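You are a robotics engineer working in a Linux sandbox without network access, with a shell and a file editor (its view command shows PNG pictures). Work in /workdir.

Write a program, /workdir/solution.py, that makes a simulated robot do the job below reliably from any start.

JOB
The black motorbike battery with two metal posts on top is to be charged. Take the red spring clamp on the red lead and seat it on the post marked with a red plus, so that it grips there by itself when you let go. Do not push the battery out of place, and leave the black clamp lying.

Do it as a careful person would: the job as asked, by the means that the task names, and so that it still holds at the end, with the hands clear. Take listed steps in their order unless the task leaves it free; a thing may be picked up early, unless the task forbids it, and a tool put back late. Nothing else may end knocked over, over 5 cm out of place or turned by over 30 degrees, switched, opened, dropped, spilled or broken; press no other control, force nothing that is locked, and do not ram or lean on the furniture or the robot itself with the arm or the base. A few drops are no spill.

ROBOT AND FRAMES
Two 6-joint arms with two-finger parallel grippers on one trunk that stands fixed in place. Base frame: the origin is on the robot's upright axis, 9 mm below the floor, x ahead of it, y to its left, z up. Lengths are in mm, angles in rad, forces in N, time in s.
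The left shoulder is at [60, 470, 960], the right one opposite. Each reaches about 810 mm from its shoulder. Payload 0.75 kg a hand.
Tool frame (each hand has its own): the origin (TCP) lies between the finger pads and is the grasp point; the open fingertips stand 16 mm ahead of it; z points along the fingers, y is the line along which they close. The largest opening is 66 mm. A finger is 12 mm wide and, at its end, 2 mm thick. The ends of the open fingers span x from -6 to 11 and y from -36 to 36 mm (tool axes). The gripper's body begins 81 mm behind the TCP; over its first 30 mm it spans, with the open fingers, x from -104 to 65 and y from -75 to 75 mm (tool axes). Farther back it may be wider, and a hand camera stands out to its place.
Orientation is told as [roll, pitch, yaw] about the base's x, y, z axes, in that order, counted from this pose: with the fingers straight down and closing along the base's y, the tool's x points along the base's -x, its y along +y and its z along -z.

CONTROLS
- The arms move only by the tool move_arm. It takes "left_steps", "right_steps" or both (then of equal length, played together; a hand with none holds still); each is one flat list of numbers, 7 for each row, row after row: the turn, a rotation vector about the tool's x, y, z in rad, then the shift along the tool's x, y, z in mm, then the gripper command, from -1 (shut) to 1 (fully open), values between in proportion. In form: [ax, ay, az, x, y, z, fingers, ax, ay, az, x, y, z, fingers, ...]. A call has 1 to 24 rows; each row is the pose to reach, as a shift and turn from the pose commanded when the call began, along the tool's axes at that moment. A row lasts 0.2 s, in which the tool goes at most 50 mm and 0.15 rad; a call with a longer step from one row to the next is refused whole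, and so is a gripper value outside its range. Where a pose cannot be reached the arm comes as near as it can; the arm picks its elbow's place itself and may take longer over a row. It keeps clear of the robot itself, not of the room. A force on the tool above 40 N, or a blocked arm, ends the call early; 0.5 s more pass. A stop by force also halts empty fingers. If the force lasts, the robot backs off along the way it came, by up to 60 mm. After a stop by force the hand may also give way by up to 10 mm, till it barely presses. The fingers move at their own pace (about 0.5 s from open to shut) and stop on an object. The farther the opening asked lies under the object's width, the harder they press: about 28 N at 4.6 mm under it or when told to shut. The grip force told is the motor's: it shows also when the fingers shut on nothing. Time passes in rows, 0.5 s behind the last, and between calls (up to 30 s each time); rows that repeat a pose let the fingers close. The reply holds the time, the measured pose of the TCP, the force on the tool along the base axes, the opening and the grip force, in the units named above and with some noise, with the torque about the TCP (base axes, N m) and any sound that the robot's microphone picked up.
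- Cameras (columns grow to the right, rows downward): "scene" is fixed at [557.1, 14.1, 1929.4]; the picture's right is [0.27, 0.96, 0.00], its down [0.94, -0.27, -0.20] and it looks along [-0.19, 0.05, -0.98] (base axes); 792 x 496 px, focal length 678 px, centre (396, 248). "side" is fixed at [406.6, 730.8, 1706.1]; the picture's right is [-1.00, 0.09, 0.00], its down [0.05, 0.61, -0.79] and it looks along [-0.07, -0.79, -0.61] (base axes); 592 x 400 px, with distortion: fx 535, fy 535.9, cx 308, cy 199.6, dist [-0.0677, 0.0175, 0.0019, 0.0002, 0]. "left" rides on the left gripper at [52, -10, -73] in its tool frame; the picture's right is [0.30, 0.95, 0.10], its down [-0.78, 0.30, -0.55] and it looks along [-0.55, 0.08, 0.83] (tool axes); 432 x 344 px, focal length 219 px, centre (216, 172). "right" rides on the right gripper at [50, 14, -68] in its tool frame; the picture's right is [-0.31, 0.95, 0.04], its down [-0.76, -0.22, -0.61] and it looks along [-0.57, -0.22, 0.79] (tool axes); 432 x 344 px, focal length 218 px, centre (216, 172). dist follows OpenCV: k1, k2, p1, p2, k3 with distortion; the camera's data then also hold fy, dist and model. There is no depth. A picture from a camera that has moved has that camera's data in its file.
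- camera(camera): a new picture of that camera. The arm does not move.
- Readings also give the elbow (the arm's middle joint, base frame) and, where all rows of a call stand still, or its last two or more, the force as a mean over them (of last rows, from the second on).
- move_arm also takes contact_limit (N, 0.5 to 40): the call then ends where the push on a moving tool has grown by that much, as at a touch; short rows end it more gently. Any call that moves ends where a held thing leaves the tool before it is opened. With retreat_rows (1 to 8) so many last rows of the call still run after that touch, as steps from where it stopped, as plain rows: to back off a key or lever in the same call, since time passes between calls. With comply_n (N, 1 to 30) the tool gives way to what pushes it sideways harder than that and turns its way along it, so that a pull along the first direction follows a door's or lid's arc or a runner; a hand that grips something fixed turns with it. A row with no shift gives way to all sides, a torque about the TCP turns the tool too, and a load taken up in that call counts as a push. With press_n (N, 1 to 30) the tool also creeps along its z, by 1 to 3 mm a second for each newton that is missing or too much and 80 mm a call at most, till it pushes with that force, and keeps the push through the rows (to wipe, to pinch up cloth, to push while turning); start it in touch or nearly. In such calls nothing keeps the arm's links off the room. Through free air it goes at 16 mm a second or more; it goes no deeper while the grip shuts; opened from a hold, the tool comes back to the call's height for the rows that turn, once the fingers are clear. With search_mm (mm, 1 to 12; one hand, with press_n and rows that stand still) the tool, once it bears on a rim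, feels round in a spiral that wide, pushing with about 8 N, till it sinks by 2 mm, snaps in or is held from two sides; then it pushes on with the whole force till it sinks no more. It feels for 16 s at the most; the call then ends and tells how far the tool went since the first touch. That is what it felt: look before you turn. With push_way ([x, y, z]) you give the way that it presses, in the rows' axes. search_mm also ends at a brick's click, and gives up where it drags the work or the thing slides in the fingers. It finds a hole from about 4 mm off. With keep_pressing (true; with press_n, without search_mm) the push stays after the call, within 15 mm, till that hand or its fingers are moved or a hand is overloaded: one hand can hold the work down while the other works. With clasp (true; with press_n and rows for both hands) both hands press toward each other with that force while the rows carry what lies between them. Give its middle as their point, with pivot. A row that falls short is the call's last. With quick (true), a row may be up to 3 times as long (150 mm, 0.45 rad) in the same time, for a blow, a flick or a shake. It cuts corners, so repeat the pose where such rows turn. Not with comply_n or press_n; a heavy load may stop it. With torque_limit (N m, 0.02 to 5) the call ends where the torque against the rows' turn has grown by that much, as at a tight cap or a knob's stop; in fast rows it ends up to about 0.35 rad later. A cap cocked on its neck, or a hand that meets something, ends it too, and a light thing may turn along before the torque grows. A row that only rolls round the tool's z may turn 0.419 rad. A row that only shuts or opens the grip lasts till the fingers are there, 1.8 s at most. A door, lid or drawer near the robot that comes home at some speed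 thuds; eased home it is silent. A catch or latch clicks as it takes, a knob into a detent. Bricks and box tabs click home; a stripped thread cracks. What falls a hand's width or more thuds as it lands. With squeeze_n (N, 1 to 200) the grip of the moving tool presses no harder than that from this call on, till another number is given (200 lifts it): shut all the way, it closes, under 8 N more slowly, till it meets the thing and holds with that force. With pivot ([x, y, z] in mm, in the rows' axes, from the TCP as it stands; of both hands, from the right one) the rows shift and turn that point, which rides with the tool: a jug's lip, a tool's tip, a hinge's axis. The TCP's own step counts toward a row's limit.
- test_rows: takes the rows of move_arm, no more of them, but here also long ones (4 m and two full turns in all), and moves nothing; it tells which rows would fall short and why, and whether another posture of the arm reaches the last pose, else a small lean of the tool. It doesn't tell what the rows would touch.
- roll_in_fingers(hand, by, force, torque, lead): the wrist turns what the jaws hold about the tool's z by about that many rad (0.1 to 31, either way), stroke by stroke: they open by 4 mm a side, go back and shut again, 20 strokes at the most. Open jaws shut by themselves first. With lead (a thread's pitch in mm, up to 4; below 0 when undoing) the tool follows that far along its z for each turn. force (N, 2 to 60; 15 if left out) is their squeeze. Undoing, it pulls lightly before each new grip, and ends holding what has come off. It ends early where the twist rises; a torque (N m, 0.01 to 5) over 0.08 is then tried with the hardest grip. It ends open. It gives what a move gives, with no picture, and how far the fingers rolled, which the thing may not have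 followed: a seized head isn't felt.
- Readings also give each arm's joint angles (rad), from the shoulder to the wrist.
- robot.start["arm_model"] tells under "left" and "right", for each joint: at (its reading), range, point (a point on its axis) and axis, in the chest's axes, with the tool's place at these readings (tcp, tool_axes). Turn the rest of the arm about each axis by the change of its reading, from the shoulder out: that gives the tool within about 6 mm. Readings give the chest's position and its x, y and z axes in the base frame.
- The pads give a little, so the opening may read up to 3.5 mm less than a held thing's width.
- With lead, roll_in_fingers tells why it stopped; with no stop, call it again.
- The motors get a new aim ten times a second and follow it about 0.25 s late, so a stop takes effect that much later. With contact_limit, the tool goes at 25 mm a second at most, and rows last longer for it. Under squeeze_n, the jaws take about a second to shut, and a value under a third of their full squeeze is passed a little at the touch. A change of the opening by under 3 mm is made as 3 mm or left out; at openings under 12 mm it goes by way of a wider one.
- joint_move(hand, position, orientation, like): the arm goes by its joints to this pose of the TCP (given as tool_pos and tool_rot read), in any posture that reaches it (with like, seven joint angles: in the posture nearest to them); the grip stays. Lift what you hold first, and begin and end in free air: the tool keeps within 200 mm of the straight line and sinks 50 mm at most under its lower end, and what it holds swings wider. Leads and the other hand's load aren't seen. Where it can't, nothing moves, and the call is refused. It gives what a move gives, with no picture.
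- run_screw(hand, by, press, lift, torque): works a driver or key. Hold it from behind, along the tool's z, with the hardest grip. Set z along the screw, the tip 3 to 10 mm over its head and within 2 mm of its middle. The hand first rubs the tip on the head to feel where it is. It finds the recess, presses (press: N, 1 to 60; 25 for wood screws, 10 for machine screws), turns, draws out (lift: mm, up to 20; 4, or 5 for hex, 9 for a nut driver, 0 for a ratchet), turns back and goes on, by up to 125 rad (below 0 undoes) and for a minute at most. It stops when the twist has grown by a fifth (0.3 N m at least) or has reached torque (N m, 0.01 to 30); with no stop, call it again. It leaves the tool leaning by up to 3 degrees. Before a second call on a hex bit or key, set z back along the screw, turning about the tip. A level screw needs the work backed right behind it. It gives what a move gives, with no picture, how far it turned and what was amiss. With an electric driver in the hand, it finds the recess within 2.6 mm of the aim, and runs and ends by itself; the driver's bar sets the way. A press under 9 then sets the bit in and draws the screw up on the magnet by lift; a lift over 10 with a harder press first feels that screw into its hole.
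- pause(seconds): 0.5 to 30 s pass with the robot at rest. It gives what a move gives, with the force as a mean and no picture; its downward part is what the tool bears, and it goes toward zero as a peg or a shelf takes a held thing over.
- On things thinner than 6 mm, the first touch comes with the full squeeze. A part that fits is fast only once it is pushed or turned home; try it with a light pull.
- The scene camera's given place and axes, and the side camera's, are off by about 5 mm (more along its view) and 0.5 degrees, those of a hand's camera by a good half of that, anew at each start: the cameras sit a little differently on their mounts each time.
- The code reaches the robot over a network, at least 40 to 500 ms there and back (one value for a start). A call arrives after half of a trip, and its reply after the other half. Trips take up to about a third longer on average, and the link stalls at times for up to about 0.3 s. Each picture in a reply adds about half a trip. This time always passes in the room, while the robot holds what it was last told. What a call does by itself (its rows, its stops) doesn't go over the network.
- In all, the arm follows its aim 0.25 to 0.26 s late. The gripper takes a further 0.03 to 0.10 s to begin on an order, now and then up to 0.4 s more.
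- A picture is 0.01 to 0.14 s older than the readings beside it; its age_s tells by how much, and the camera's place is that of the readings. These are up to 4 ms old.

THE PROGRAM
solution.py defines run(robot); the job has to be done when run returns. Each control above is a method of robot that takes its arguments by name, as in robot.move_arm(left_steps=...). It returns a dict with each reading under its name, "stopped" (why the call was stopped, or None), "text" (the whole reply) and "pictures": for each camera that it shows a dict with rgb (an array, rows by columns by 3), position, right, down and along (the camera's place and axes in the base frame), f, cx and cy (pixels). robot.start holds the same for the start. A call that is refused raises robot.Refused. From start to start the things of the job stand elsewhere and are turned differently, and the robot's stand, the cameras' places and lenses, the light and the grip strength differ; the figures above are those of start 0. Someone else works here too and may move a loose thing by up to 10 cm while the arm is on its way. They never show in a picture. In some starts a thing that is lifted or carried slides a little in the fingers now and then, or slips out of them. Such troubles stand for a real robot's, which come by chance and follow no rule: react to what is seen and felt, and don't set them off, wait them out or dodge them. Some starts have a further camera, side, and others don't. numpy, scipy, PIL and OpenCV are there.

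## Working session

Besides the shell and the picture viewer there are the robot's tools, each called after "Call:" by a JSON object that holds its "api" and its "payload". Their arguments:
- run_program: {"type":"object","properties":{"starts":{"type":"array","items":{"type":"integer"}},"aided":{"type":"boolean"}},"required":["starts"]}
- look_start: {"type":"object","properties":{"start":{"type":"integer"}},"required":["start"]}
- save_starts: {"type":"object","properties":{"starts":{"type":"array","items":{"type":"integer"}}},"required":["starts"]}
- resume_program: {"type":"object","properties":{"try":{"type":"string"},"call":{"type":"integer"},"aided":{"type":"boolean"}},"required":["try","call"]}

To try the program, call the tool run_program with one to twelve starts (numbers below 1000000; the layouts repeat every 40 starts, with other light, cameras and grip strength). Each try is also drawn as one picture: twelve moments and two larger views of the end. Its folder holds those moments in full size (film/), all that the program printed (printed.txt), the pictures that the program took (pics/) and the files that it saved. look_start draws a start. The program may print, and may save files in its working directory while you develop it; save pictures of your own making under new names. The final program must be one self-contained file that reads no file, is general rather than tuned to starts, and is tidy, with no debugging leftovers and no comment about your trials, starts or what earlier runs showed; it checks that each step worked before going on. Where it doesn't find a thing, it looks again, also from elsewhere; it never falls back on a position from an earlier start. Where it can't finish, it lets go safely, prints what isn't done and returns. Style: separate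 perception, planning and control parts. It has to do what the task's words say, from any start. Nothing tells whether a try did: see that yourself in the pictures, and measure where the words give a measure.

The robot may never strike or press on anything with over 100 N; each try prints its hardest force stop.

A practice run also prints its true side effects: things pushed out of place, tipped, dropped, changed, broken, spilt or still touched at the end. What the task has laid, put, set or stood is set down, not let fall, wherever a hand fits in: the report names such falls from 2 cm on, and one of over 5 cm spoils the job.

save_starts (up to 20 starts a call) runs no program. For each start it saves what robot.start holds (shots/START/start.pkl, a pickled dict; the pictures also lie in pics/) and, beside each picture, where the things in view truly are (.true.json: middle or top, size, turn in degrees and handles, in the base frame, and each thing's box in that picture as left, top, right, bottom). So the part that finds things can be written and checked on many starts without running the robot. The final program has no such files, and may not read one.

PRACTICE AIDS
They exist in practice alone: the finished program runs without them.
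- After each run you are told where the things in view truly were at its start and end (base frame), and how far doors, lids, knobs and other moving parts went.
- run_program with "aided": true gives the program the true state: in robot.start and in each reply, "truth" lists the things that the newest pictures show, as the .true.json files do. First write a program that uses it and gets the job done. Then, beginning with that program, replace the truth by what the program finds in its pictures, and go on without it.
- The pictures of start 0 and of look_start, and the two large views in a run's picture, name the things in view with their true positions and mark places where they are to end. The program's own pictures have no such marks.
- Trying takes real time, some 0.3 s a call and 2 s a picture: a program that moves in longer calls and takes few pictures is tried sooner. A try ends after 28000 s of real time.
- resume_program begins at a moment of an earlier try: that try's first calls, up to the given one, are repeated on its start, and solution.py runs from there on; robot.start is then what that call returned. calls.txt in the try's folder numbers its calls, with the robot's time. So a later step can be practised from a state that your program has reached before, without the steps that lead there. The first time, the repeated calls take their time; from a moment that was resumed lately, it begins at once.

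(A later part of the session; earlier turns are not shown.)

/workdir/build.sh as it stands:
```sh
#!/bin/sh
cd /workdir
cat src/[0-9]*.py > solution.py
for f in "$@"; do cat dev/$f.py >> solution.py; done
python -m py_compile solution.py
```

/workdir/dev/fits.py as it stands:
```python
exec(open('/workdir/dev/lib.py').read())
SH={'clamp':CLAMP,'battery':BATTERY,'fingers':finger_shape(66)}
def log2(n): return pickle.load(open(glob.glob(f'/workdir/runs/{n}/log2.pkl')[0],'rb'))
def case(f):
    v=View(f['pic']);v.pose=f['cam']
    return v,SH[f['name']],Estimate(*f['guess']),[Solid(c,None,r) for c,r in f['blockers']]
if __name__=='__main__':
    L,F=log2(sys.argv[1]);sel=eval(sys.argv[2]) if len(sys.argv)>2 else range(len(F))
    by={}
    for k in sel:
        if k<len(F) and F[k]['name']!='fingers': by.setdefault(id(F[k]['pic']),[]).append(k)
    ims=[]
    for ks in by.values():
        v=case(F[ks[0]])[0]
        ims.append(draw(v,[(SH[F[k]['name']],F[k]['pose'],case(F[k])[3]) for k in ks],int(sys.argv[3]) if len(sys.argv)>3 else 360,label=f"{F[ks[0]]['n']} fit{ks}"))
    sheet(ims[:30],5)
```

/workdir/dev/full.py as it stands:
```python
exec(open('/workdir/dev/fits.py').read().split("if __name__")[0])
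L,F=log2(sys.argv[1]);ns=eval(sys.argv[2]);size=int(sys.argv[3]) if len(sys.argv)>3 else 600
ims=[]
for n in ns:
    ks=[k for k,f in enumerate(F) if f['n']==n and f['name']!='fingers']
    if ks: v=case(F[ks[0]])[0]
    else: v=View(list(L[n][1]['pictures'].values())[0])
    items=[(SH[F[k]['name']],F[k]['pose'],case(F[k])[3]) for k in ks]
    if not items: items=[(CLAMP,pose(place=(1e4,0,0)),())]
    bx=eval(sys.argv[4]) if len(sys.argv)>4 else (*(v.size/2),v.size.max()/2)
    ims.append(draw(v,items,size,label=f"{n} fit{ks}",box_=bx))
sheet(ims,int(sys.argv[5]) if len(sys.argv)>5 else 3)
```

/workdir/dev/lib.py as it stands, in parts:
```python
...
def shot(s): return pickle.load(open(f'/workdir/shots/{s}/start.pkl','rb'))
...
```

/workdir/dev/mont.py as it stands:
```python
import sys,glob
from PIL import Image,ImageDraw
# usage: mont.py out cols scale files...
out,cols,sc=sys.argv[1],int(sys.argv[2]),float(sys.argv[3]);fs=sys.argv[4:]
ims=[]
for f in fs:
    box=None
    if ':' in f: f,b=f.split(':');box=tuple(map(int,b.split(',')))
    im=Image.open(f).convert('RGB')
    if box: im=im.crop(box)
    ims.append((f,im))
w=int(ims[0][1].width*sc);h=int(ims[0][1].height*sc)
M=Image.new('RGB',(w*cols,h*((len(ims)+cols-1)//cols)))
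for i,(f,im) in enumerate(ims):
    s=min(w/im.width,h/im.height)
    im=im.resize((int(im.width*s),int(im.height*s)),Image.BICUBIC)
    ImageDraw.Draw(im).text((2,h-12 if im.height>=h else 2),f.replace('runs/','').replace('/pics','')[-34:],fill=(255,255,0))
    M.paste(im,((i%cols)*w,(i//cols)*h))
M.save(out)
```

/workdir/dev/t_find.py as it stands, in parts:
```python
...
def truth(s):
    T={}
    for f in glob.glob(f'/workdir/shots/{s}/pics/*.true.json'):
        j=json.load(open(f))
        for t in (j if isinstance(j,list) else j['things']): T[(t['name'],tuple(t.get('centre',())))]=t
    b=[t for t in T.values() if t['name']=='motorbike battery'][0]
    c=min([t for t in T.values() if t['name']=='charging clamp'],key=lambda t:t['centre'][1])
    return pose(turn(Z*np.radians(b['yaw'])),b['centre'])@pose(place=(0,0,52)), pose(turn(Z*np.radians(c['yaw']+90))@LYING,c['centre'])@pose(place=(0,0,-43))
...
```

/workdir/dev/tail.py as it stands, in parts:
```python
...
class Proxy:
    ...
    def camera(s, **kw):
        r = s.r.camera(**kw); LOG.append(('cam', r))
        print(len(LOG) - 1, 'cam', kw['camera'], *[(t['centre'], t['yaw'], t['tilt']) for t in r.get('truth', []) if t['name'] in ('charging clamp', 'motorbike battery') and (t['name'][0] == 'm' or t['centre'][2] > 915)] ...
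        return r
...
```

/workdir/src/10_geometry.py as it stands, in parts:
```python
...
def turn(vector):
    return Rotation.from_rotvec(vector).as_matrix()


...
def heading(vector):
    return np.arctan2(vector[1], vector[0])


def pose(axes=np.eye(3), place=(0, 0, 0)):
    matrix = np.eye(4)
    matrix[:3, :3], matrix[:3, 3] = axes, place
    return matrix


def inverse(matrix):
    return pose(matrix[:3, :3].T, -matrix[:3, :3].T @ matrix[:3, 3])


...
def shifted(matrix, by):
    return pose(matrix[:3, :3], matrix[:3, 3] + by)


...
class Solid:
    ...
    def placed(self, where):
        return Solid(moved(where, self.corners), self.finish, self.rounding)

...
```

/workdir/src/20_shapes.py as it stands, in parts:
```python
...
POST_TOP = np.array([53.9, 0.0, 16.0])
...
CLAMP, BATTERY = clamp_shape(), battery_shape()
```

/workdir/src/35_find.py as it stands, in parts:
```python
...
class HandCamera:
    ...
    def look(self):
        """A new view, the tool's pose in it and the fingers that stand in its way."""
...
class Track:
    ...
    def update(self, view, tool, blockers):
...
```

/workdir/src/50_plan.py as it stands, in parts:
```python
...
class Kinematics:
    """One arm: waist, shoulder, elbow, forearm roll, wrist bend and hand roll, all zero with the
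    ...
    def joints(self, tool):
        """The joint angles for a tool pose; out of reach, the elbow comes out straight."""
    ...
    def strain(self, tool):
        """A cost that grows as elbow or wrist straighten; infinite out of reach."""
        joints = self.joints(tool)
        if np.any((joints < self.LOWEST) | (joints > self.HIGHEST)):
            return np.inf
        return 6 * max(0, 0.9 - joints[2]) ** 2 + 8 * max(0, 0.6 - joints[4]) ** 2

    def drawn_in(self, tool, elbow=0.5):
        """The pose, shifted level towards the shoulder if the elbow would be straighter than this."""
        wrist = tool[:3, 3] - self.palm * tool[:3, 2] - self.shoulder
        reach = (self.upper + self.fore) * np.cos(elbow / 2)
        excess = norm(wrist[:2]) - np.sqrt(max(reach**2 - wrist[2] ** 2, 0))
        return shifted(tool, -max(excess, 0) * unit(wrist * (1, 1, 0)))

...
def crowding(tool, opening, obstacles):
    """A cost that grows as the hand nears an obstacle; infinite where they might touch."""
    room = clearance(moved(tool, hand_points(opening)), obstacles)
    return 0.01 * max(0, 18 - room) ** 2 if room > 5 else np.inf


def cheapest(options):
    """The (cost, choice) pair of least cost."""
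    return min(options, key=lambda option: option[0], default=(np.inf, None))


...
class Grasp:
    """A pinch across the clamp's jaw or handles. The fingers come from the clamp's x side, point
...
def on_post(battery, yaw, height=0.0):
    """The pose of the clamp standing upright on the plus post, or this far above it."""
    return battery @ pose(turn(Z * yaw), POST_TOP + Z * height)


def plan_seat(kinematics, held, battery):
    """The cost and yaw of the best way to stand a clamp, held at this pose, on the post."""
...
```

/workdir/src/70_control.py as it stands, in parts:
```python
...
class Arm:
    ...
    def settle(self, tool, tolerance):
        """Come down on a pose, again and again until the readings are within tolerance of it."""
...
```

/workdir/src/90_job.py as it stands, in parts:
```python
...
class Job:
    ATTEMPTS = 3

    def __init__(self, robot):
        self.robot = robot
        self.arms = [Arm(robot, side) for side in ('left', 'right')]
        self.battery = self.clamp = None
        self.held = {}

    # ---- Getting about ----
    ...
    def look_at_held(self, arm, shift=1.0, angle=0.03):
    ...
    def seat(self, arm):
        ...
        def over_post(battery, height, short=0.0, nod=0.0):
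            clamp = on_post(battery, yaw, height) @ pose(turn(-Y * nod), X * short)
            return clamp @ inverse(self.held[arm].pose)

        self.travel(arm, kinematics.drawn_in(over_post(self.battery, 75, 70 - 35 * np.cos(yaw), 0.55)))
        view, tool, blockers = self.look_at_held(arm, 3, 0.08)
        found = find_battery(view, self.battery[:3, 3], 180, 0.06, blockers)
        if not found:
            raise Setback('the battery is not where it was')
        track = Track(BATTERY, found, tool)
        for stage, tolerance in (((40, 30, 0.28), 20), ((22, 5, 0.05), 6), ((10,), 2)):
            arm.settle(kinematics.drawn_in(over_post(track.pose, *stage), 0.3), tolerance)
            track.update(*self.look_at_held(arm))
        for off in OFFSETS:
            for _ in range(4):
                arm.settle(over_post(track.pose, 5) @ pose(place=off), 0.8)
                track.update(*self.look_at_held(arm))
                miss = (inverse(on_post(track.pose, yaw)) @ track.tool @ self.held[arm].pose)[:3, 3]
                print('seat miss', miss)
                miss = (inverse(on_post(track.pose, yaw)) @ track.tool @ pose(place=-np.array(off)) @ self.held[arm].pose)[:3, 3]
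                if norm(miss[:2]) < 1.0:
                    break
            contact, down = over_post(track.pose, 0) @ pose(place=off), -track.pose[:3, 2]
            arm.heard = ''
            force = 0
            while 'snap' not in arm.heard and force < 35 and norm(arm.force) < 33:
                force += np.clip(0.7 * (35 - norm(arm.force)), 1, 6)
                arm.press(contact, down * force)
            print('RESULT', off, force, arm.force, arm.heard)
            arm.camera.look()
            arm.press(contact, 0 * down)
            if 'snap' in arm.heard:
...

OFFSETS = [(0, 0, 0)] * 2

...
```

View /tmp/a.png

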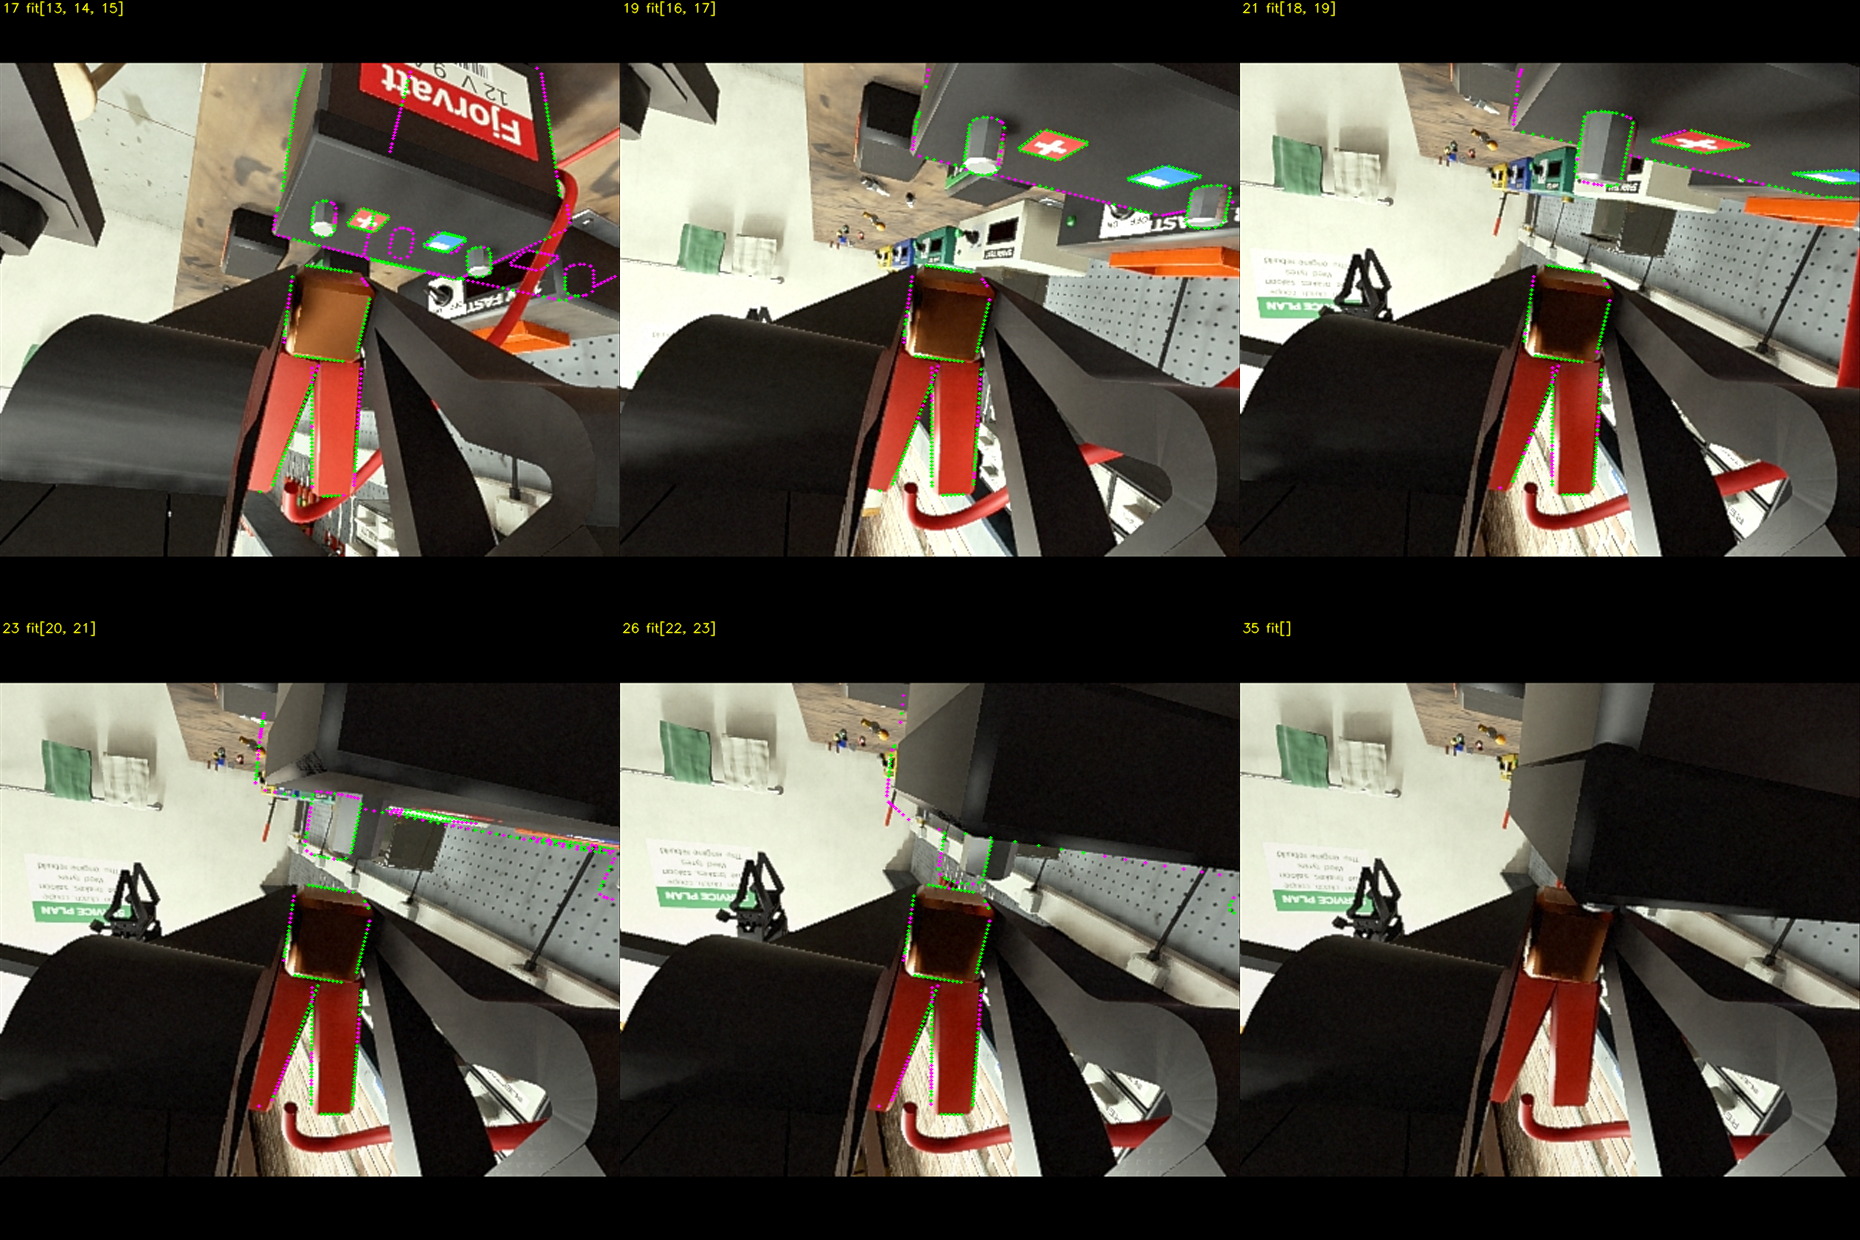

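```bash
cd /workdir && python - <<'E'
import json,glob,pickle
for s in range(20):
    f=glob.glob(f'shots/{s}/**/*scene*.true.json',recursive=True)
    t=json.load(open(f[0]))
    t=t if isinstance(t,list) else t.get('things',t)
    print(s,[(x['name'][:9],x['size']) for x in t if x['name'] in('motorbike battery','charging clamp')])
st=pickle.load(open('shots/0/start.pkl','rb'))
print(st['arm_model']['left']['range'],st['arm_model']['right']['range'])
print([ (x['name'],x.get('centre',x.get('top')),x['size']) for x in t])
E
cat dev/t_plan.py dev/t_plan2.py dev/t_plan3.py; head -12 dev/t_find.py
```

```text
0 [('charging ', [48.0, 18.0, 86.0]), ('motorbike', [150.0, 87.0, 136.0]), ('charging ', [48.0, 18.0, 86.0])]
1 [('charging ', [48.0, 18.0, 86.0]), ('motorbike', [150.0, 87.0, 136.0]), ('charging ', [48.0, 18.0, 86.0])]
2 [('charging ', [48.0, 18.0, 86.0]), ('motorbike', [150.0, 87.0, 136.0]), ('charging ', [48.0, 18.0, 86.0])]
3 [('charging ', [48.0, 18.0, 86.0]), ('motorbike', [150.0, 87.0, 136.0]), ('charging ', [48.0, 18.0, 86.0])]
4 [('charging ', [48.0, 18.0, 86.0]), ('motorbike', [150.0, 87.0, 136.0]), ('charging ', [48.0, 18.0, 86.0])]
5 [('charging ', [48.0, 18.0, 86.0]), ('motorbike', [150.0, 87.0, 136.0]), ('charging ', [48.0, 18.0, 86.0])]
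6 [('charging ', [48.0, 18.0, 86.0]), ('motorbike', [150.0, 87.0, 136.0]), ('charging ', [48.0, 18.0, 86.0])]
7 [('charging ', [48.0, 18.0, 86.0]), ('motorbike', [150.0, 87.0, 136.0]), ('charging ', [48.0, 18.0, 86.0])]
8 [('charging ', [48.0, 18.0, 86.0]), ('motorbike', [150.0, 87.0, 136.0]), ('charging ', [48.0, 18.0, 86.0])]
9 [('charging ', [48.0, 18.0, 86.0]), ('motorbike', [150.0, 87.0, 136.0]), ('charging ', [48.0, 18.0, 86.0])]
10 [('charging ', [48.0, 18.0, 86.0]), ('motorbike', [150.0, 87.0, 136.0]), ('charging ', [48.0, 18.0, 86.0])]
11 [('charging ', [48.0, 18.0, 86.0]), ('motorbike', [150.0, 87.0, 136.0]), ('charging ', [48.0, 18.0, 86.0])]
12 [('charging ', [48.0, 18.0, 86.0]), ('motorbike', [150.0, 87.0, 136.0]), ('charging ', [48.0, 18.0, 86.0])]
13 [('charging ', [48.0, 18.0, 86.0]), ('motorbike', [150.0, 87.0, 136.0]), ('charging ', [48.0, 18.0, 86.0])]
14 [('charging ', [48.0, 18.0, 86.0]), ('motorbike', [150.0, 87.0, 136.0]), ('charging ', [48.0, 18.0, 86.0])]
15 [('charging ', [48.0, 18.0, 86.0]), ('motorbike', [150.0, 87.0, 136.0]), ('charging ', [48.0, 18.0, 86.0])]
16 [('charging ', [48.0, 18.0, 86.0]), ('motorbike', [150.0, 87.0, 136.0]), ('charging ', [48.0, 18.0, 86.0])]
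17 [('charging ', [48.0, 18.0, 86.0]), ('motorbike', [150.0, 87.0, 136.0]), ('charging ', [48.0, 18.0, 86.0])]
18 [('charging ', [48.0, 18.0, 86.0]), ('motorbike', [150.0, 87.0, 136.0]), ('charging ', [48.0, 18.0, 86.0])]
19 [('charging ', [48.0, 18.0, 86.0]), ('motorbike', [150.0, 87.0, 136.0])]
[[-3.05433, 3.05433], [-1.81514, 1.22173], [0.0, 0.0], [0.03491, 3.10669], [-3.05433, 3.05433], [-1.8326, 2.19911], [-3.05433, 3.05433]] [[-3.05433, 3.05433], [-1.81514, 1.22173], [0.0, 0.0], [0.03491, 3.10669], [-3.05433, 3.05433], [-1.8326, 2.19911], [-3.05433, 3.05433]]
[('charging clamp', [630.0, -325.0, 890.0], [48.0, 18.0, 86.0]), ('motorbike battery', [592.0, -558.0, 953.0], [150.0, 87.0, 136.0]), ('battery pack', [374.0, -628.0, 908.0], [115.0, 76.0, 52.0]), ('battery pack', [469.0, -725.0, 908.0], [115.0, 76.0, 52.0])]
__name__='x';exec(open('t_find.py').read())
for s in range(20):
    d=shot(s);B,C=truth(s);obs=placed(BATTERY,B)
    for h in ('left','right'):
        k=Kinematics(d,h);row=[]
        for tilt in (.45,.35,.25,.15,0,-.15):
            best=None
            for lean in (0,.1,-.1,.2,-.2,.3,-.3,.4,-.4,.5,-.5):
                T=C@grasp_pose(tilt,lean,40)
                if k.reaches(T) and k.reaches(shifted(T,Z*25)) and clearance(moved(T,hand_points(40)),obs)>10: best=(lean,k.joints(T)[2]);break
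            n=[]
            for a in np.arange(36)*np.pi/18:
                T=B@pose(turn(Z*a),POST_TOP)@grasp_pose(tilt,0,40)
                if k.reaches(T) and k.joints(T)[2]>.7 and clearance(moved(T,hand_points(22)),obs[:2]+obs[4:])>8: n.append(a)
            row.append(f'{tilt}:'+(f'l{best[0]} e{best[1]:.2f}' if best else '--')+f' n{len(n)}')
        if any('l' in r for r in row): print(s,h,' | '.join(row))
__name__='x';exec(open('t_find.py').read())
for s in (0,5,10,11,15,18,19):
    d=shot(s);B,C=truth(s);obs=placed(BATTERY,B)
    print(s,'jaw',C[:3,3].round(),'post',moved(B,POST_TOP).round(),'yaw',round(heading(B[:3,0])*57.3))
    for h in ('left','right'):
        k=Kinematics(d,h)
        for tilt in (.45,.3,.15,0):
            n=[]
            for a in np.arange(36)*np.pi/18:
                T=B@pose(turn(Z*a),POST_TOP)@grasp_pose(tilt,0,40,9.5-13*tilt)
                c=clearance(moved(T,hand_points(22)),obs[:2]+obs[4:])
                if k.reaches(T) and c>5: n.append(f'{heading(T[:3,2])*57.3:.0f}:e{k.joints(T)[2]:.2f},w{k.joints(T)[4]:.2f},c{c:.0f}')
            if (h=='left')!=(s==19): print('  ',h,tilt,*n[:7])
__name__='x';exec(open('t_find.py').read())
for s in range(20):
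    d=shot(s);B,C=truth(s);t=time.time();row=[]
    for h in ('left','right'):
        k=Kinematics(d,h);c,g=plan_direct(k,C,B)
        row.append(f"{h} {c:.2f} "+(f't{g.tilt:.2f} l{g.lean:.1f}' if g else '')+f" seat {min(plan_seat(k,inverse(Grasp(True,t).pose),B)[0] for t in (.15,.3)):.2f} handles "+str(min((round(float(c),2),t,round(float(g.lean),1)) for t in (-.6,-.4,-.2,0,.2) for c,g in [*pick_up_options(k,C,placed(BATTERY,B),False,t),(np.inf,Grasp(0,0))])))
    print(s,' | '.join(row),round(time.time()-t,1))
exec(open('lib.py').read())
def truth(s):
    T={}
    for f in glob.glob(f'/workdir/shots/{s}/pics/*.true.json'):
        j=json.load(open(f))
        for t in (j if isinstance(j,list) else j['things']): T[(t['name'],tuple(t.get('centre',())))]=t
    b=[t for t in T.values() if t['name']=='motorbike battery'][0]
    c=min([t for t in T.values() if t['name']=='charging clamp'],key=lambda t:t['centre'][1])
    return pose(turn(Z*np.radians(b['yaw'])),b['centre'])@pose(place=(0,0,52)), pose(turn(Z*np.radians(c['yaw']+90))@LYING,c['centre'])@pose(place=(0,0,-43))
if __name__=='__main__':
  def show(v,sh,e,T):
    D=e.pose[:3,3]-T[:3,3];a=turn_vector(inverse(T)@e.pose)*57.3
```

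```bash
cd /workdir && python dev/full.py 015_start2 "[19,21,23,26,30,35]" 620 "(232,110,75)"
```

```text
(no output)
```

View /tmp/a.png

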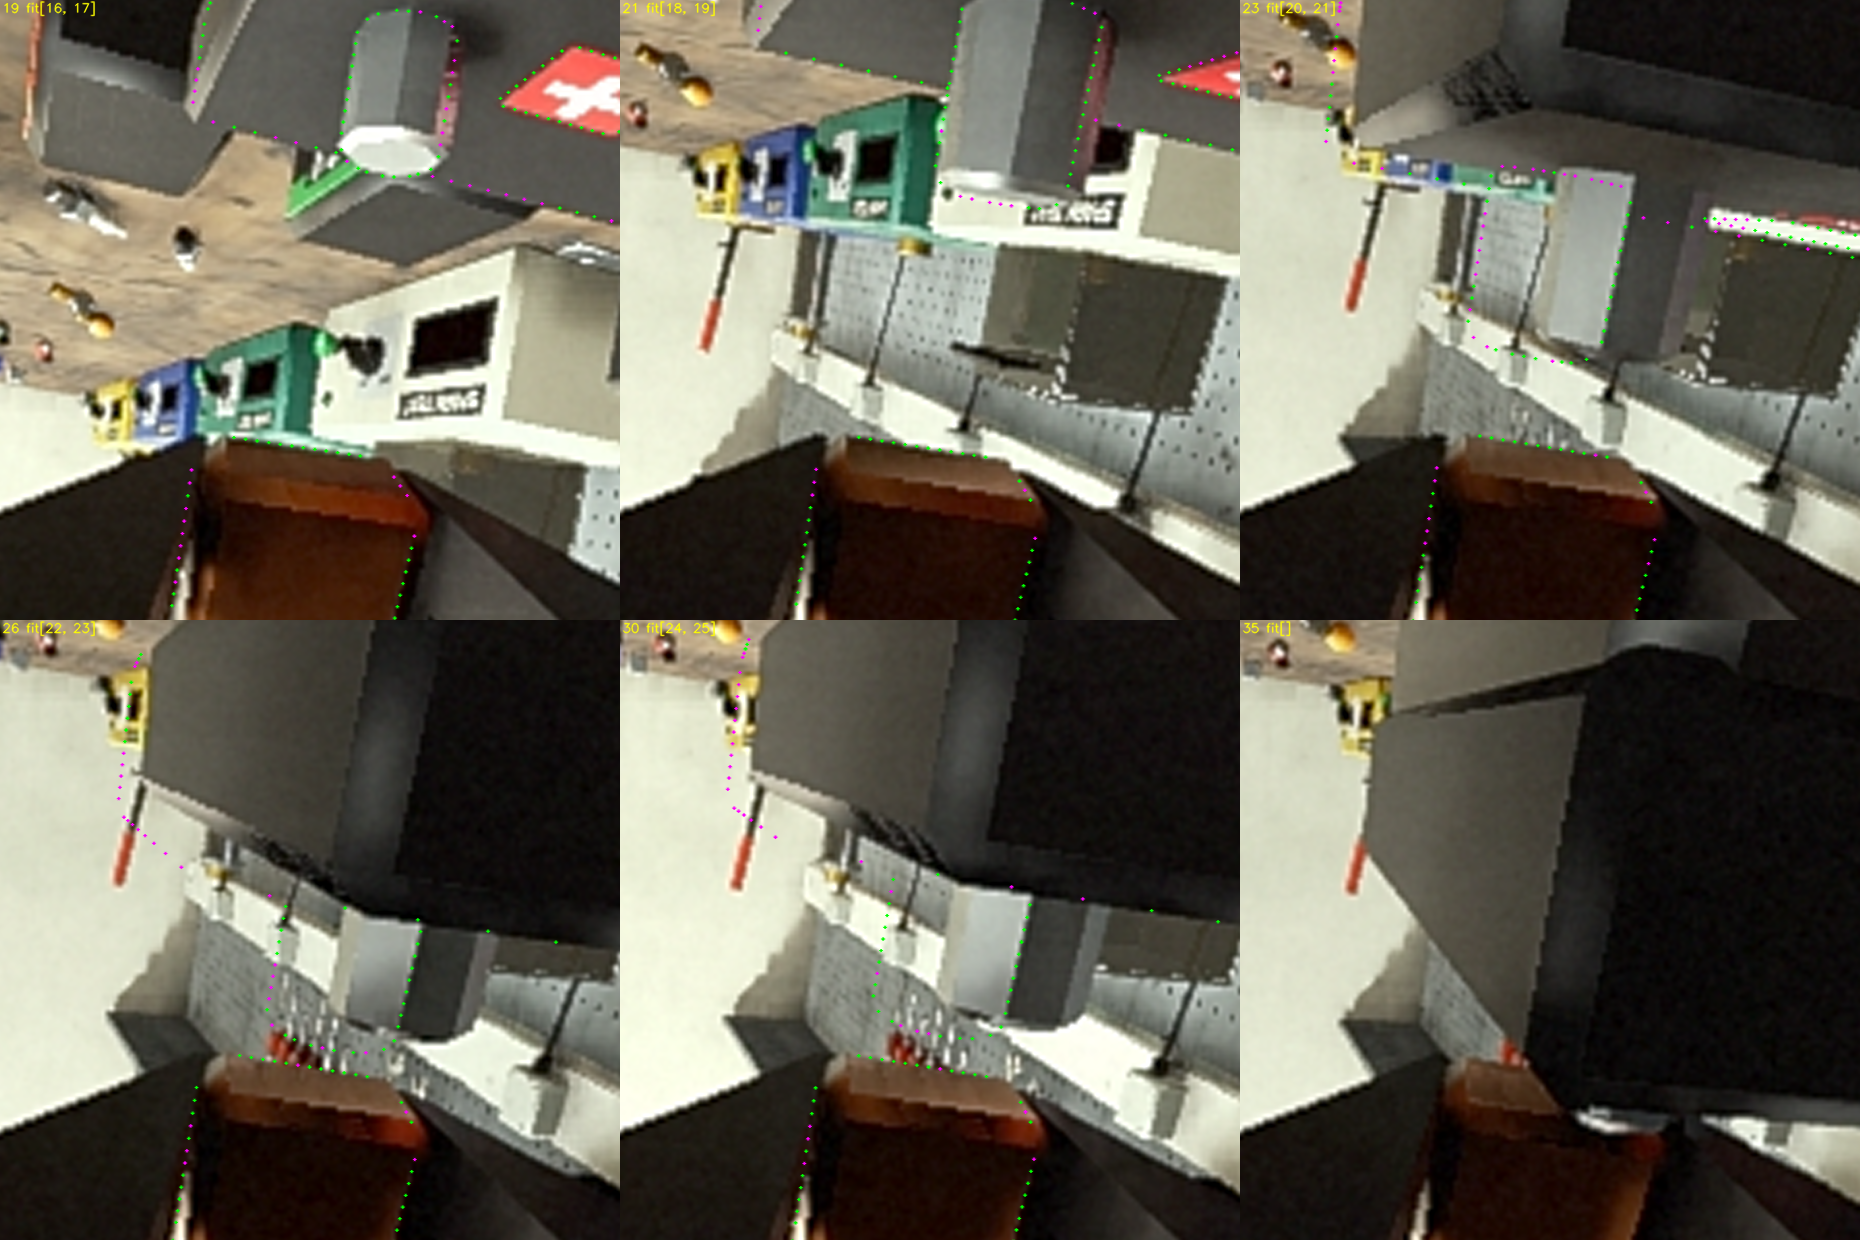

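```bash
cd /workdir/dev && cat > t_flip.py <<'E'
__name__='x';exec(open('t_find.py').read())
FL=pose(turn(Z*np.pi))
for s in range(20):
    d=shot(s);B,C=truth(s);obs=placed(BATTERY,B)
    for h in ('left','right'):
        k=Kinematics(d,h);row=[]
        for flip in (np.eye(4),FL):
            best=(np.inf,)
            for tilt in (-.3,-.15,0,.075,.15,.3,.45):
                o=[]
                for lean in np.linspace(-.4,.4,9):
                    g=Grasp(True,tilt,lean);T=C@g.pose@flip
                    c=k.strain(T)+10*lean**2
                    if c<np.inf:o.append((c+crowding(T,42,obs),(lean,k.joints(T))))
                c,g=cheapest(o)
                if c<np.inf:
                    H=inverse(Grasp(True,tilt).pose@flip)
                    c2,yaw=plan_seat(k,H,B)
                    if c+c2+(tilt-.15)**2<best[0]: best=(c+c2+(tilt-.15)**2,c,c2,tilt,g[0],g[1],k.joints(on_post(B,yaw)@inverse(H)),heading((on_post(B,yaw)@inverse(H))[:3,2]))
            if len(best)>1: row.append(f'{best[1]:.1f}+{best[2]:.1f} t{best[3]} l{best[4]:.1f} roll{best[5][5]:.1f} seat{best[6][2:].round(1)} h{best[7]*57.3:.0f}')
            else: row.append('--')
        if row!=['--']*2: print(s,h,' | '.join(row))
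E
python t_flip.py
```

```text
0 left 0.2+0.4 t0.15 l-0.1 roll-0.8 seat[ 0.8  1.6  0.6 -1.7] h-25 | 0.2+0.2 t0.15 l-0.1 roll2.4 seat[0.8 1.6 0.6 1.4] h-25
0 right 1.9+0.8 t0.075 l0.3 roll0.9 seat[ 0.9 -1.6  1.4  1.9] h-20 | 1.8+0.5 t0.075 l0.4 roll-2.3 seat[ 0.9 -1.6  1.4 -1.3] h-20
1 right 0.0+0.1 t0.3 l0.0 roll0.8 seat[ 2.1  2.   0.6 -2.3] h-2 | 0.0+0.1 t0.3 l0.0 roll-2.3 seat[2.1 2.  0.6 0.9] h-2
2 left 0.0+0.1 t0.3 l0.0 roll-0.7 seat[ 1.4 -1.6  0.7  1.9] h-79 | 0.0+0.1 t0.3 l0.0 roll2.5 seat[ 1.4 -1.6  0.7 -1.3] h-79
3 left 0.0+0.1 t0.3 l0.0 roll-0.8 seat[ 1.2  1.6  0.6 -1.8] h-31 | 0.0+0.1 t0.15 l0.0 roll2.3 seat[1.3 2.1 0.6 0.9] h-36
3 right 2.2+1.1 t-0.15 l0.4 roll1.1 seat[ 1.5 -1.9  1.5  2.3] h-6 | 2.2+0.5 t-0.15 l0.4 roll-2.0 seat[ 1.4 -1.8  1.5 -0.9] h-11
4 left 0.1+0.2 t0.15 l0.0 roll-0.8 seat[ 1.2  1.7  0.9 -2. ] h-19 | 0.1+0.1 t0.15 l0.0 roll2.4 seat[ 1.4 -2.   0.6 -0.9] h-79
5 left 0.0+0.1 t0.3 l0.0 roll-0.6 seat[ 1.  -1.4  1.   1.7] h-88 | 0.0+0.1 t0.3 l0.0 roll2.6 seat[ 1.3 -1.6  0.6 -1.3] h-68
6 left 1.0+0.5 t0 l-0.3 roll-0.5 seat[ 1.9 -2.8  0.8  2.9] h-55 | 1.0+0.1 t0 l-0.3 roll2.7 seat[ 1.9 -2.6  0.8 -0.3] h-60
7 left 0.0+0.1 t0.3 l0.0 roll-0.6 seat[ 1.2 -1.5  0.6  1.7] h-82 | 0.0+0.1 t0.3 l0.0 roll2.5 seat[ 1.2 -1.5  0.6 -1.4] h-82
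8 left 0.1+0.3 t0.075 l0.0 roll-0.9 seat[ 1.8 -2.2  0.9  2.5] h-74 | 0.0+0.2 t0 l0.0 roll2.2 seat[ 1.8 -2.1  1.  -0.7] h-79
9 left 0.0+0.1 t0.3 l0.0 roll-0.5 seat[ 1.3 -1.6  0.7  1.8] h-66 | 0.0+0.1 t0.3 l0.0 roll2.6 seat[ 1.3 -1.6  0.7 -1.3] h-66
10 left 0.7+1.8 t0.075 l-0.2 roll-0.6 seat[ 0.7  1.7  0.6 -1.8] h-27 | 1.1+0.7 t0.15 l-0.2 roll2.5 seat[0.8 1.6 0.5 1.4] h-32
11 left 0.2+0.7 t0.15 l-0.1 roll-0.7 seat[ 0.8  1.7  0.5 -1.8] h-40 | 0.2+0.6 t0.15 l-0.1 roll2.5 seat[0.8 1.7 0.5 1.4] h-40
11 right 3.5+1.8 t-0.3 l0.4 roll1.0 seat[ 2.2  2.7  1.5 -2.9] h55 | 3.5+1.0 t-0.3 l0.4 roll-2.1 seat[2.2 2.8 1.4 0.1] h50
12 left 0.0+0.1 t0.3 l0.0 roll-0.8 seat[ 1.1 -1.5  0.6  1.7] h-82 | 0.0+0.1 t0.15 l0.0 roll2.3 seat[ 1.2 -1.9  0.6 -1.1] h-82
12 right 1.3+0.5 t0.075 l0.3 roll1.0 seat[ 1.9 -2.4  0.8  2.6] h28 | 1.3+0.3 t0.075 l0.3 roll-2.1 seat[ 1.1 -1.5  1.6 -1.2] h-27
13 left 0.1+0.3 t0.075 l-0.1 roll-0.9 seat[ 1.4  2.1  0.8 -2.3] h-32 | 0.1+0.1 t0.075 l-0.1 roll2.3 seat[1.4 2.  0.9 0.9] h-27
13 right 0.8+0.5 t0 l0.1 roll1.1 seat[ 1.4 -1.7  1.4  2.1] h-7 | 0.6+0.5 t-0.15 l0.0 roll-2.0 seat[ 1.4 -1.7  1.6 -1. ] h-12
14 left 0.0+0.1 t0.3 l0.0 roll-0.7 seat[ 1.4 -1.7  0.6  1.9] h-87 | 0.0+0.1 t0.15 l0.0 roll2.3 seat[1.5 2.  0.7 0.9] h-37
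15 left 0.0+0.1 t0.3 l0.0 roll-0.5 seat[ 0.9 -1.4  1.   1.6] h-87 | 0.0+0.1 t0.3 l0.0 roll2.6 seat[ 1.1 -1.5  0.6 -1.4] h-72
16 left 0.0+0.1 t0.3 l0.0 roll-0.7 seat[ 1.6  1.8  0.6 -2. ] h-18 | 0.0+0.1 t0.3 l0.0 roll2.4 seat[1.6 1.8 0.6 1.1] h-18
17 left 1.4+0.1 t0.3 l-0.3 roll-0.5 seat[ 1.3 -1.6  0.6  1.9] h-79 | 1.4+0.1 t0.45 l-0.3 roll2.7 seat[ 1.2 -1.2  0.6 -1.6] h-79
18 left -- | 0.7+3.0 t0.15 l-0.2 roll2.6 seat[0.5 1.4 0.7 1.6] h-21
19 right 0.6+0.5 t0.075 l0.2 roll0.9 seat[ 1.6  1.9  1.  -2.2] h22 | 0.9+0.1 t0.15 l0.2 roll-2.2 seat[1.7 2.  0.8 0.9] h12
```

```bash
cd /workdir && ls shots/0/pics; python dev/mont.py /tmp/b.png 3 0.8 $(for s in 0 2 6 10 11 13 17 18 19; do ls shots/$s/pics/*scene*.png; done)
```

```text
000_left.json
000_left.png
000_left.true.json
000_right.json
000_right.png
000_right.true.json
000_scene.json
000_scene.png
000_scene.true.json
000_side.json
000_side.png
000_side.true.json
```

View /tmp/b.png

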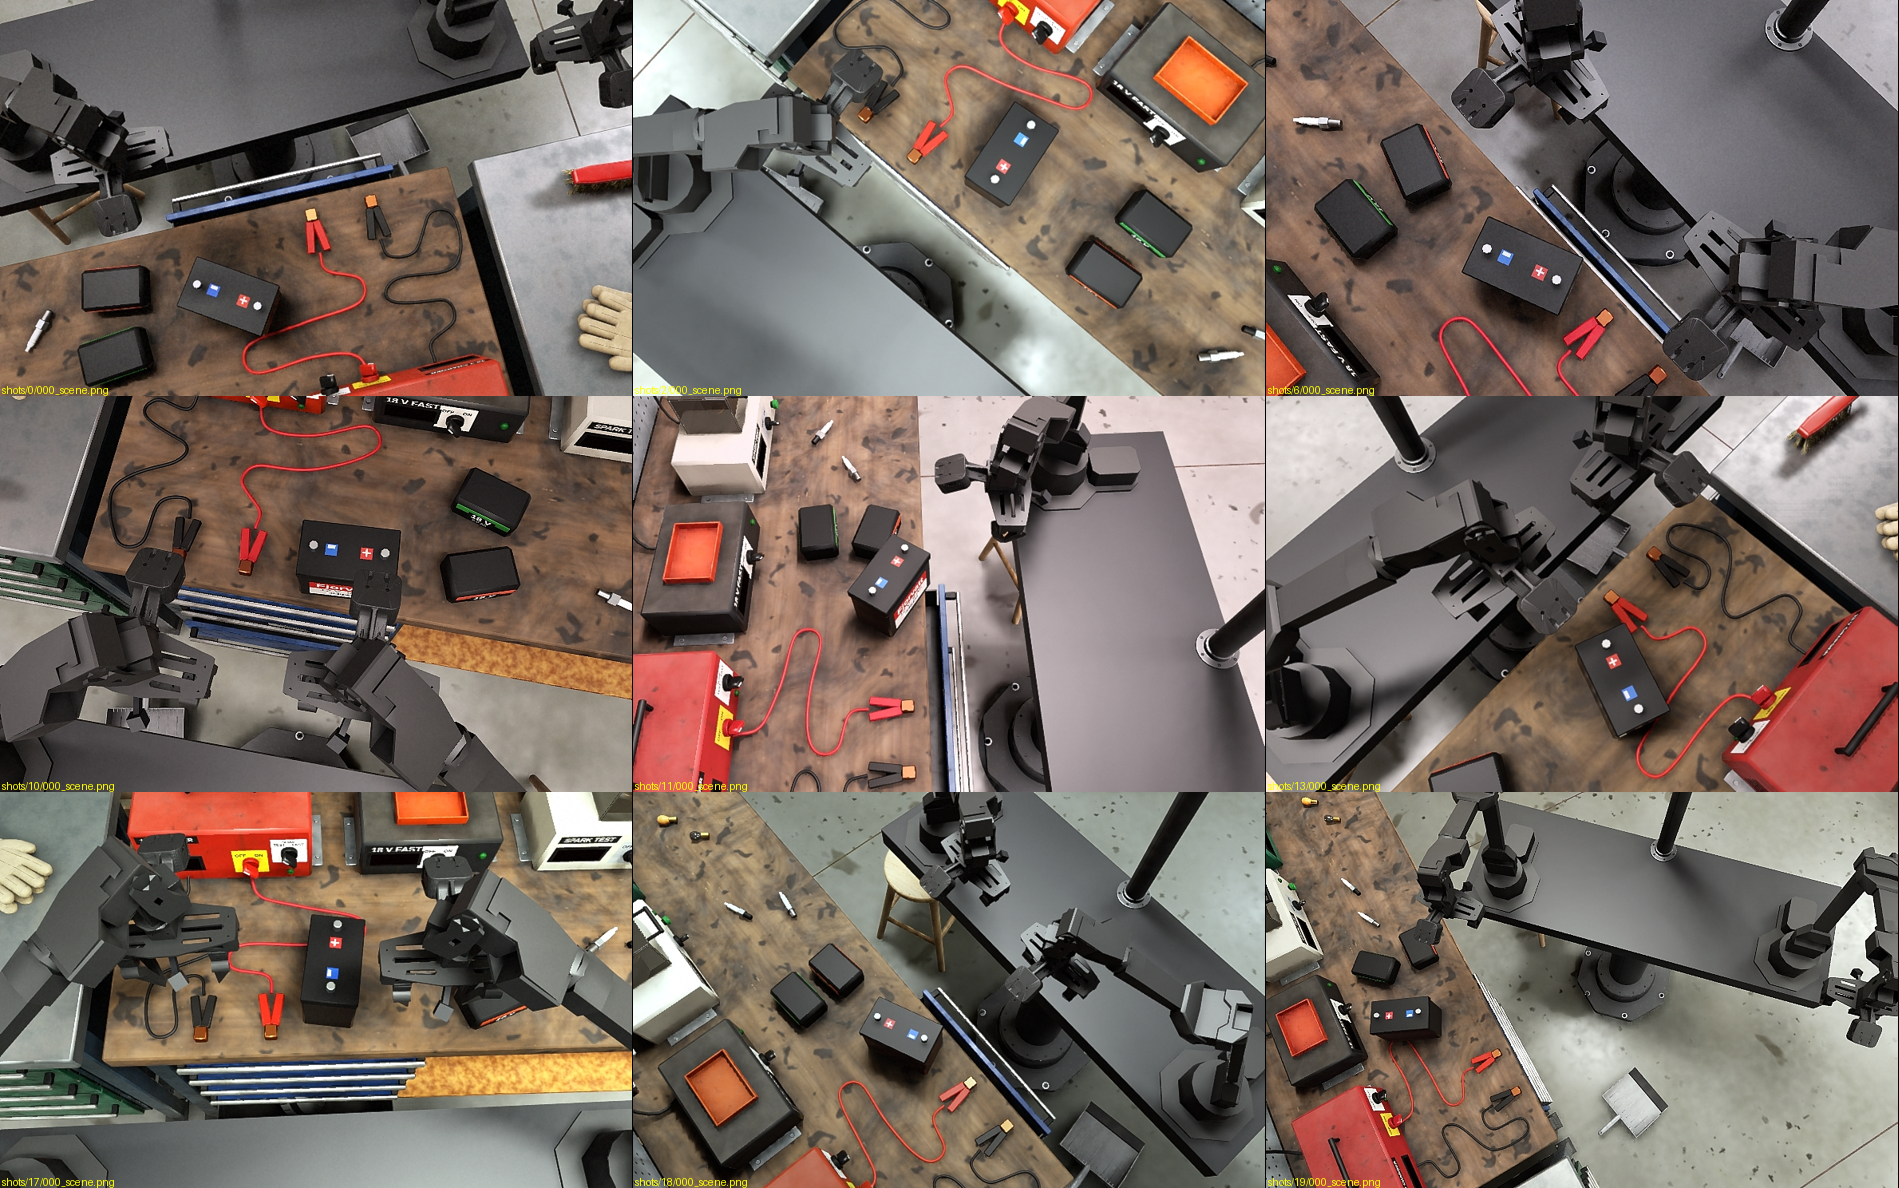

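```bash
cd /workdir && python - <<'E'
s=open('src/90_job.py').read()
a=s.index("        for stage, tolerance in (((40, 30")
b=s.index("            arm.heard = ''")
s=s[:a]+'''        eye = (inverse(self.held[arm].pose) @ arm.camera.mount)[2, 3]
        hover = max(8, 18 - POST_TOP[2] - eye)
        print('hover', hover)
        for stage, tolerance in (((hover + 20, 30, 0.28), 20), ((hover + 5, 5, 0.05), 6), ((hover,), 3)):
            arm.settle(kinematics.drawn_in(over_post(track.pose, *stage), 0.3), tolerance)
            track.update(*self.look_at_held(arm))
        miss = (inverse(on_post(track.pose, yaw)) @ track.tool @ self.held[arm].pose)[:3, 3]
        print('seat miss', miss, 'battery axis', track.pose[:3, 2])
        level = on_post(self.battery, yaw)[:3, :3]
        for off in OFFSETS:
            contact, down = shifted(track.tool, level @ (off - miss)), -Z
            arm.settle(shifted(contact, 4 * Z), 1.0)
            print('AT', level.T @ (arm.tool - contact)[:3, 3] + off)
            arm.camera.look()
'''+s[b:]
s=s.replace("OFFSETS = [(0, 0, 0)] * 2","OFFSETS = [(0, k, 0) for k in (7, 5.5, 4.5, 3.5, 2.5, 1, 0)]").replace("ATTEMPTS = 3","ATTEMPTS = 2")
open('src/90_job.py','w').write(s)
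E
./build.sh tail
```

```text
(no output)
```

Call:
{"api": "run_program", "payload": {"starts": [2], "aided": true}}

```text
start 2: the program ran to its end; ended at 204 s after 100 calls; force stops 0; side effects: none; picture: runs/016_start2/film.png
truly, at the start (base frame, mm): charging clamp middle [419.0, 142.0, 894.0], turned -90.0 degrees; motorbike battery middle [487.0, 5.0, 954.0], turned -174.0 degrees; charging clamp middle [420.0, 262.0, 894.0], turned -90.0 degrees; clean spark plug middle [466.0, -519.0, 895.0], turned 45.0 degrees; battery pack middle [442.0, -259.0, 912.0], turned -86.0 degrees; sooty spark plug middle [545.0, -560.0, 895.0], turned 20.0 degrees; black charging lead middle [577.0, 340.0, 890.0]; battery pack middle [571.0, -272.0, 912.0], turned -89.0 degrees; red charging lead middle [623.0, 91.0, 890.0]; spark plug tester switch middle [689.0, -545.0, 943.0], turned to 0.0 degrees (shut 0.0, open 90.0)
truly, at the end (base frame, mm): charging clamp middle [488.0, -5.0, 1014.0], turned -72.0 degrees; motorbike battery middle [487.0, 5.0, 954.0], turned -174.0 degrees; red charging lead middle [600.0, 63.0, 927.0]; charging clamp middle [420.0, 262.0, 894.0], turned -90.0 degrees; clean spark plug middle [466.0, -519.0, 895.0], turned 45.0 degrees; battery pack middle [442.0, -259.0, 912.0], turned -86.0 degrees; sooty spark plug middle [545.0, -560.0, 895.0], turned 20.0 degrees; charger mode dial middle [694.0, 102.0, 971.0], turned to 0.0 degrees (shut 0.0, open 90.0); electrics bench first drawer middle [587.0, 91.0, 767.0], slid to 0.0 (shut 0.0, open 440.0); battery pack middle [571.0, -272.0, 912.0], turned -89.0 degrees; battery charger switch middle [695.0, 175.0, 943.0], turned to 0.0 degrees (shut 0.0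, open 90.0); tool pack charger switch middle [692.0, -175.0, 943.0], turned to 0.0 degrees (shut 0.0, open 90.0); black charging lead middle [577.0, 340.0, 890.0]; spark plug tester switch middle [689.0, -545.0, 943.0], turned to 0.0 degrees (shut 0.0, open 90.0)
truly, parts that move: spark plug tester switch turns from 0 (shut) to 90 (open) degrees: 0 at the start, 0 to 0 on the way, 0 at the end; charger mode dial turns from 0 (shut) to 90 (open) degrees: 0 at the start, 0 to 0 on the way, 0 at the end; battery charger switch turns from 0 (shut) to 90 (open) degrees: 0 at the start, 0 to 0 on the way, 0 at the end; electrics bench first drawer slides from 0 (shut) to 440 (open) mm: 0 at the start, 0 to 0 on the way, 0 at the end; electrics bench second drawer slides from 0 (shut) to 440 (open) mm: 0 at the start, 0 to 0 on the way, 0 at the end; tool pack charger switch turns from 0 (shut) to 90 (open) degrees: 0 at the start, 0 to 0 on the way, 0 at the end; electrics bench third drawer slides from 0 (shut) to 440 (open) mm: 0 at the start, 0 to 0 on the way, 0 at the end
>settle 153.9 [419.9, 8.3, 1031.5] e,w 1.36 1.056 F [3.0, -5.9, 7.4] gap 21.1  
AT [-0.26  2.74  5.43]
77 cam left ([430.0, -4.0, 1066.0], -100.0, 4) ([487.0, 5.0, 954.0], -174.0, 0)
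78 l seat>press 156.7 [420.3, 8.6, 1030.9] e,w 1.36 1.056 F [1.17, -1.84, 17.85] gap 21.1  
79 l seat>press 158.8 [419.9, 8.0, 1030.2] e,w 1.36 1.054 F [-4.79, 5.96, 24.29] gap 21.1  
80 l seat>press 161.0 [419.9, 8.1, 1029.5] e,w 1.36 1.052 F [-1.66, -0.95, 34.27] gap 21.1  
RESULT (0, 2.5, 0) 18.0 [-1.66 -0.95 34.27] 
81 cam left ([428.0, -3.0, 1065.0], -100.0, 0) ([487.0, 5.0, 954.0], -174.0, 0)
82 l seat>press 165.4 [419.8, 8.4, 1030.0] e,w 1.36 1.052 F [0.09, 0.54, 9.41] gap 21.1  
83 l seat>settle 168.3 [419.8, 10.4, 1030.8] e,w 1.37 1.045 F [2.0, -2.4, 7.4] gap 21.1  
AT [0.16 0.68 4.73]
84 cam left ([429.0, -1.0, 1066.0], -100.0, 1) ([487.0, 5.0, 954.0], -174.0, 0)
85 l seat>press 171.1 [419.9, 10.3, 1030.0] e,w 1.37 1.049 F [-0.46, 3.68, 18.55] gap 21.1  
86 l seat>press 173.2 [419.8, 10.2, 1029.8] e,w 1.37 1.051 F [-1.46, 7.8, 25.21] gap 21.1  
87 l seat>press 175.4 [419.9, 10.0, 1029.5] e,w 1.37 1.049 F [-2.18, 5.4, 34.79] gap 21.1  
RESULT (0, 1, 0) 17.999386685842005 [-2.18  5.4  34.79] 
88 cam left ([428.0, -1.0, 1065.0], -100.0, 0) ([487.0, 5.0, 954.0], -174.0, 0)
89 l seat>press 179.8 [419.6, 10.4, 1030.1] e,w 1.37 1.056 F [-1.14, 7.43, 9.71] gap 21.1  
90 l seat>settle 182.8 [420.0, 10.2, 1031.1] e,w 1.37 1.047 F [2.4, -3.6, 8.5] gap 21.1  
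91 l seat>settle 185.8 [420.1, 12.1, 1031.2] e,w 1.38 1.044 F [3.5, -1.4, 9.5] gap 21.1  
92 l seat>settle 188.7 [420.4, 11.2, 1030.8] e,w 1.37 1.051 F [4.1, -2.7, 9.5] gap 21.1  
AT [-0.31 -0.2   4.73]
93 cam left ([430.0, -1.0, 1066.0], -100.0, 2) ([487.0, 5.0, 954.0], -174.0, 0)
94 l seat>press 191.3 [420.5, 11.2, 1030.6] e,w 1.37 1.051 F [-1.47, 9.34, 17.56] gap 21.1  
95 l seat>press 193.5 [420.4, 11.0, 1030.3] e,w 1.37 1.051 F [-4.05, 12.68, 25.49] gap 21.1  
96 l seat>press 195.5 [420.3, 10.8, 1029.8] e,w 1.37 1.049 F [-3.48, 8.32, 32.52] gap 21.1  
RESULT (0, 0, 0) 16.370587440265428 [-3.48  8.32 32.52] 
97 cam left ([428.0, 0.0, 1065.0], -100.0, 0) ([487.0, 5.0, 954.0], -174.0, 0)
98 l seat>press 199.6 [420.0, 11.1, 1030.4] e,w 1.37 1.052 F [0.85, 2.39, 10.95] gap 21.1  
Setback: the clamp did not snap on
99 l run>let_go>set_opening 201.2 [418.4, 11.1, 1017.3] e,w 1.38 1.049 F [1.28, -2.33, 5.64] gap 65.5  
100 l run>let_go 203.8 [350.9, 18.1, 1036.4] e,w 1.48 1.175 F [6.4, -18.4, -5.0] gap 65.5  
cpu 10.708978835
```

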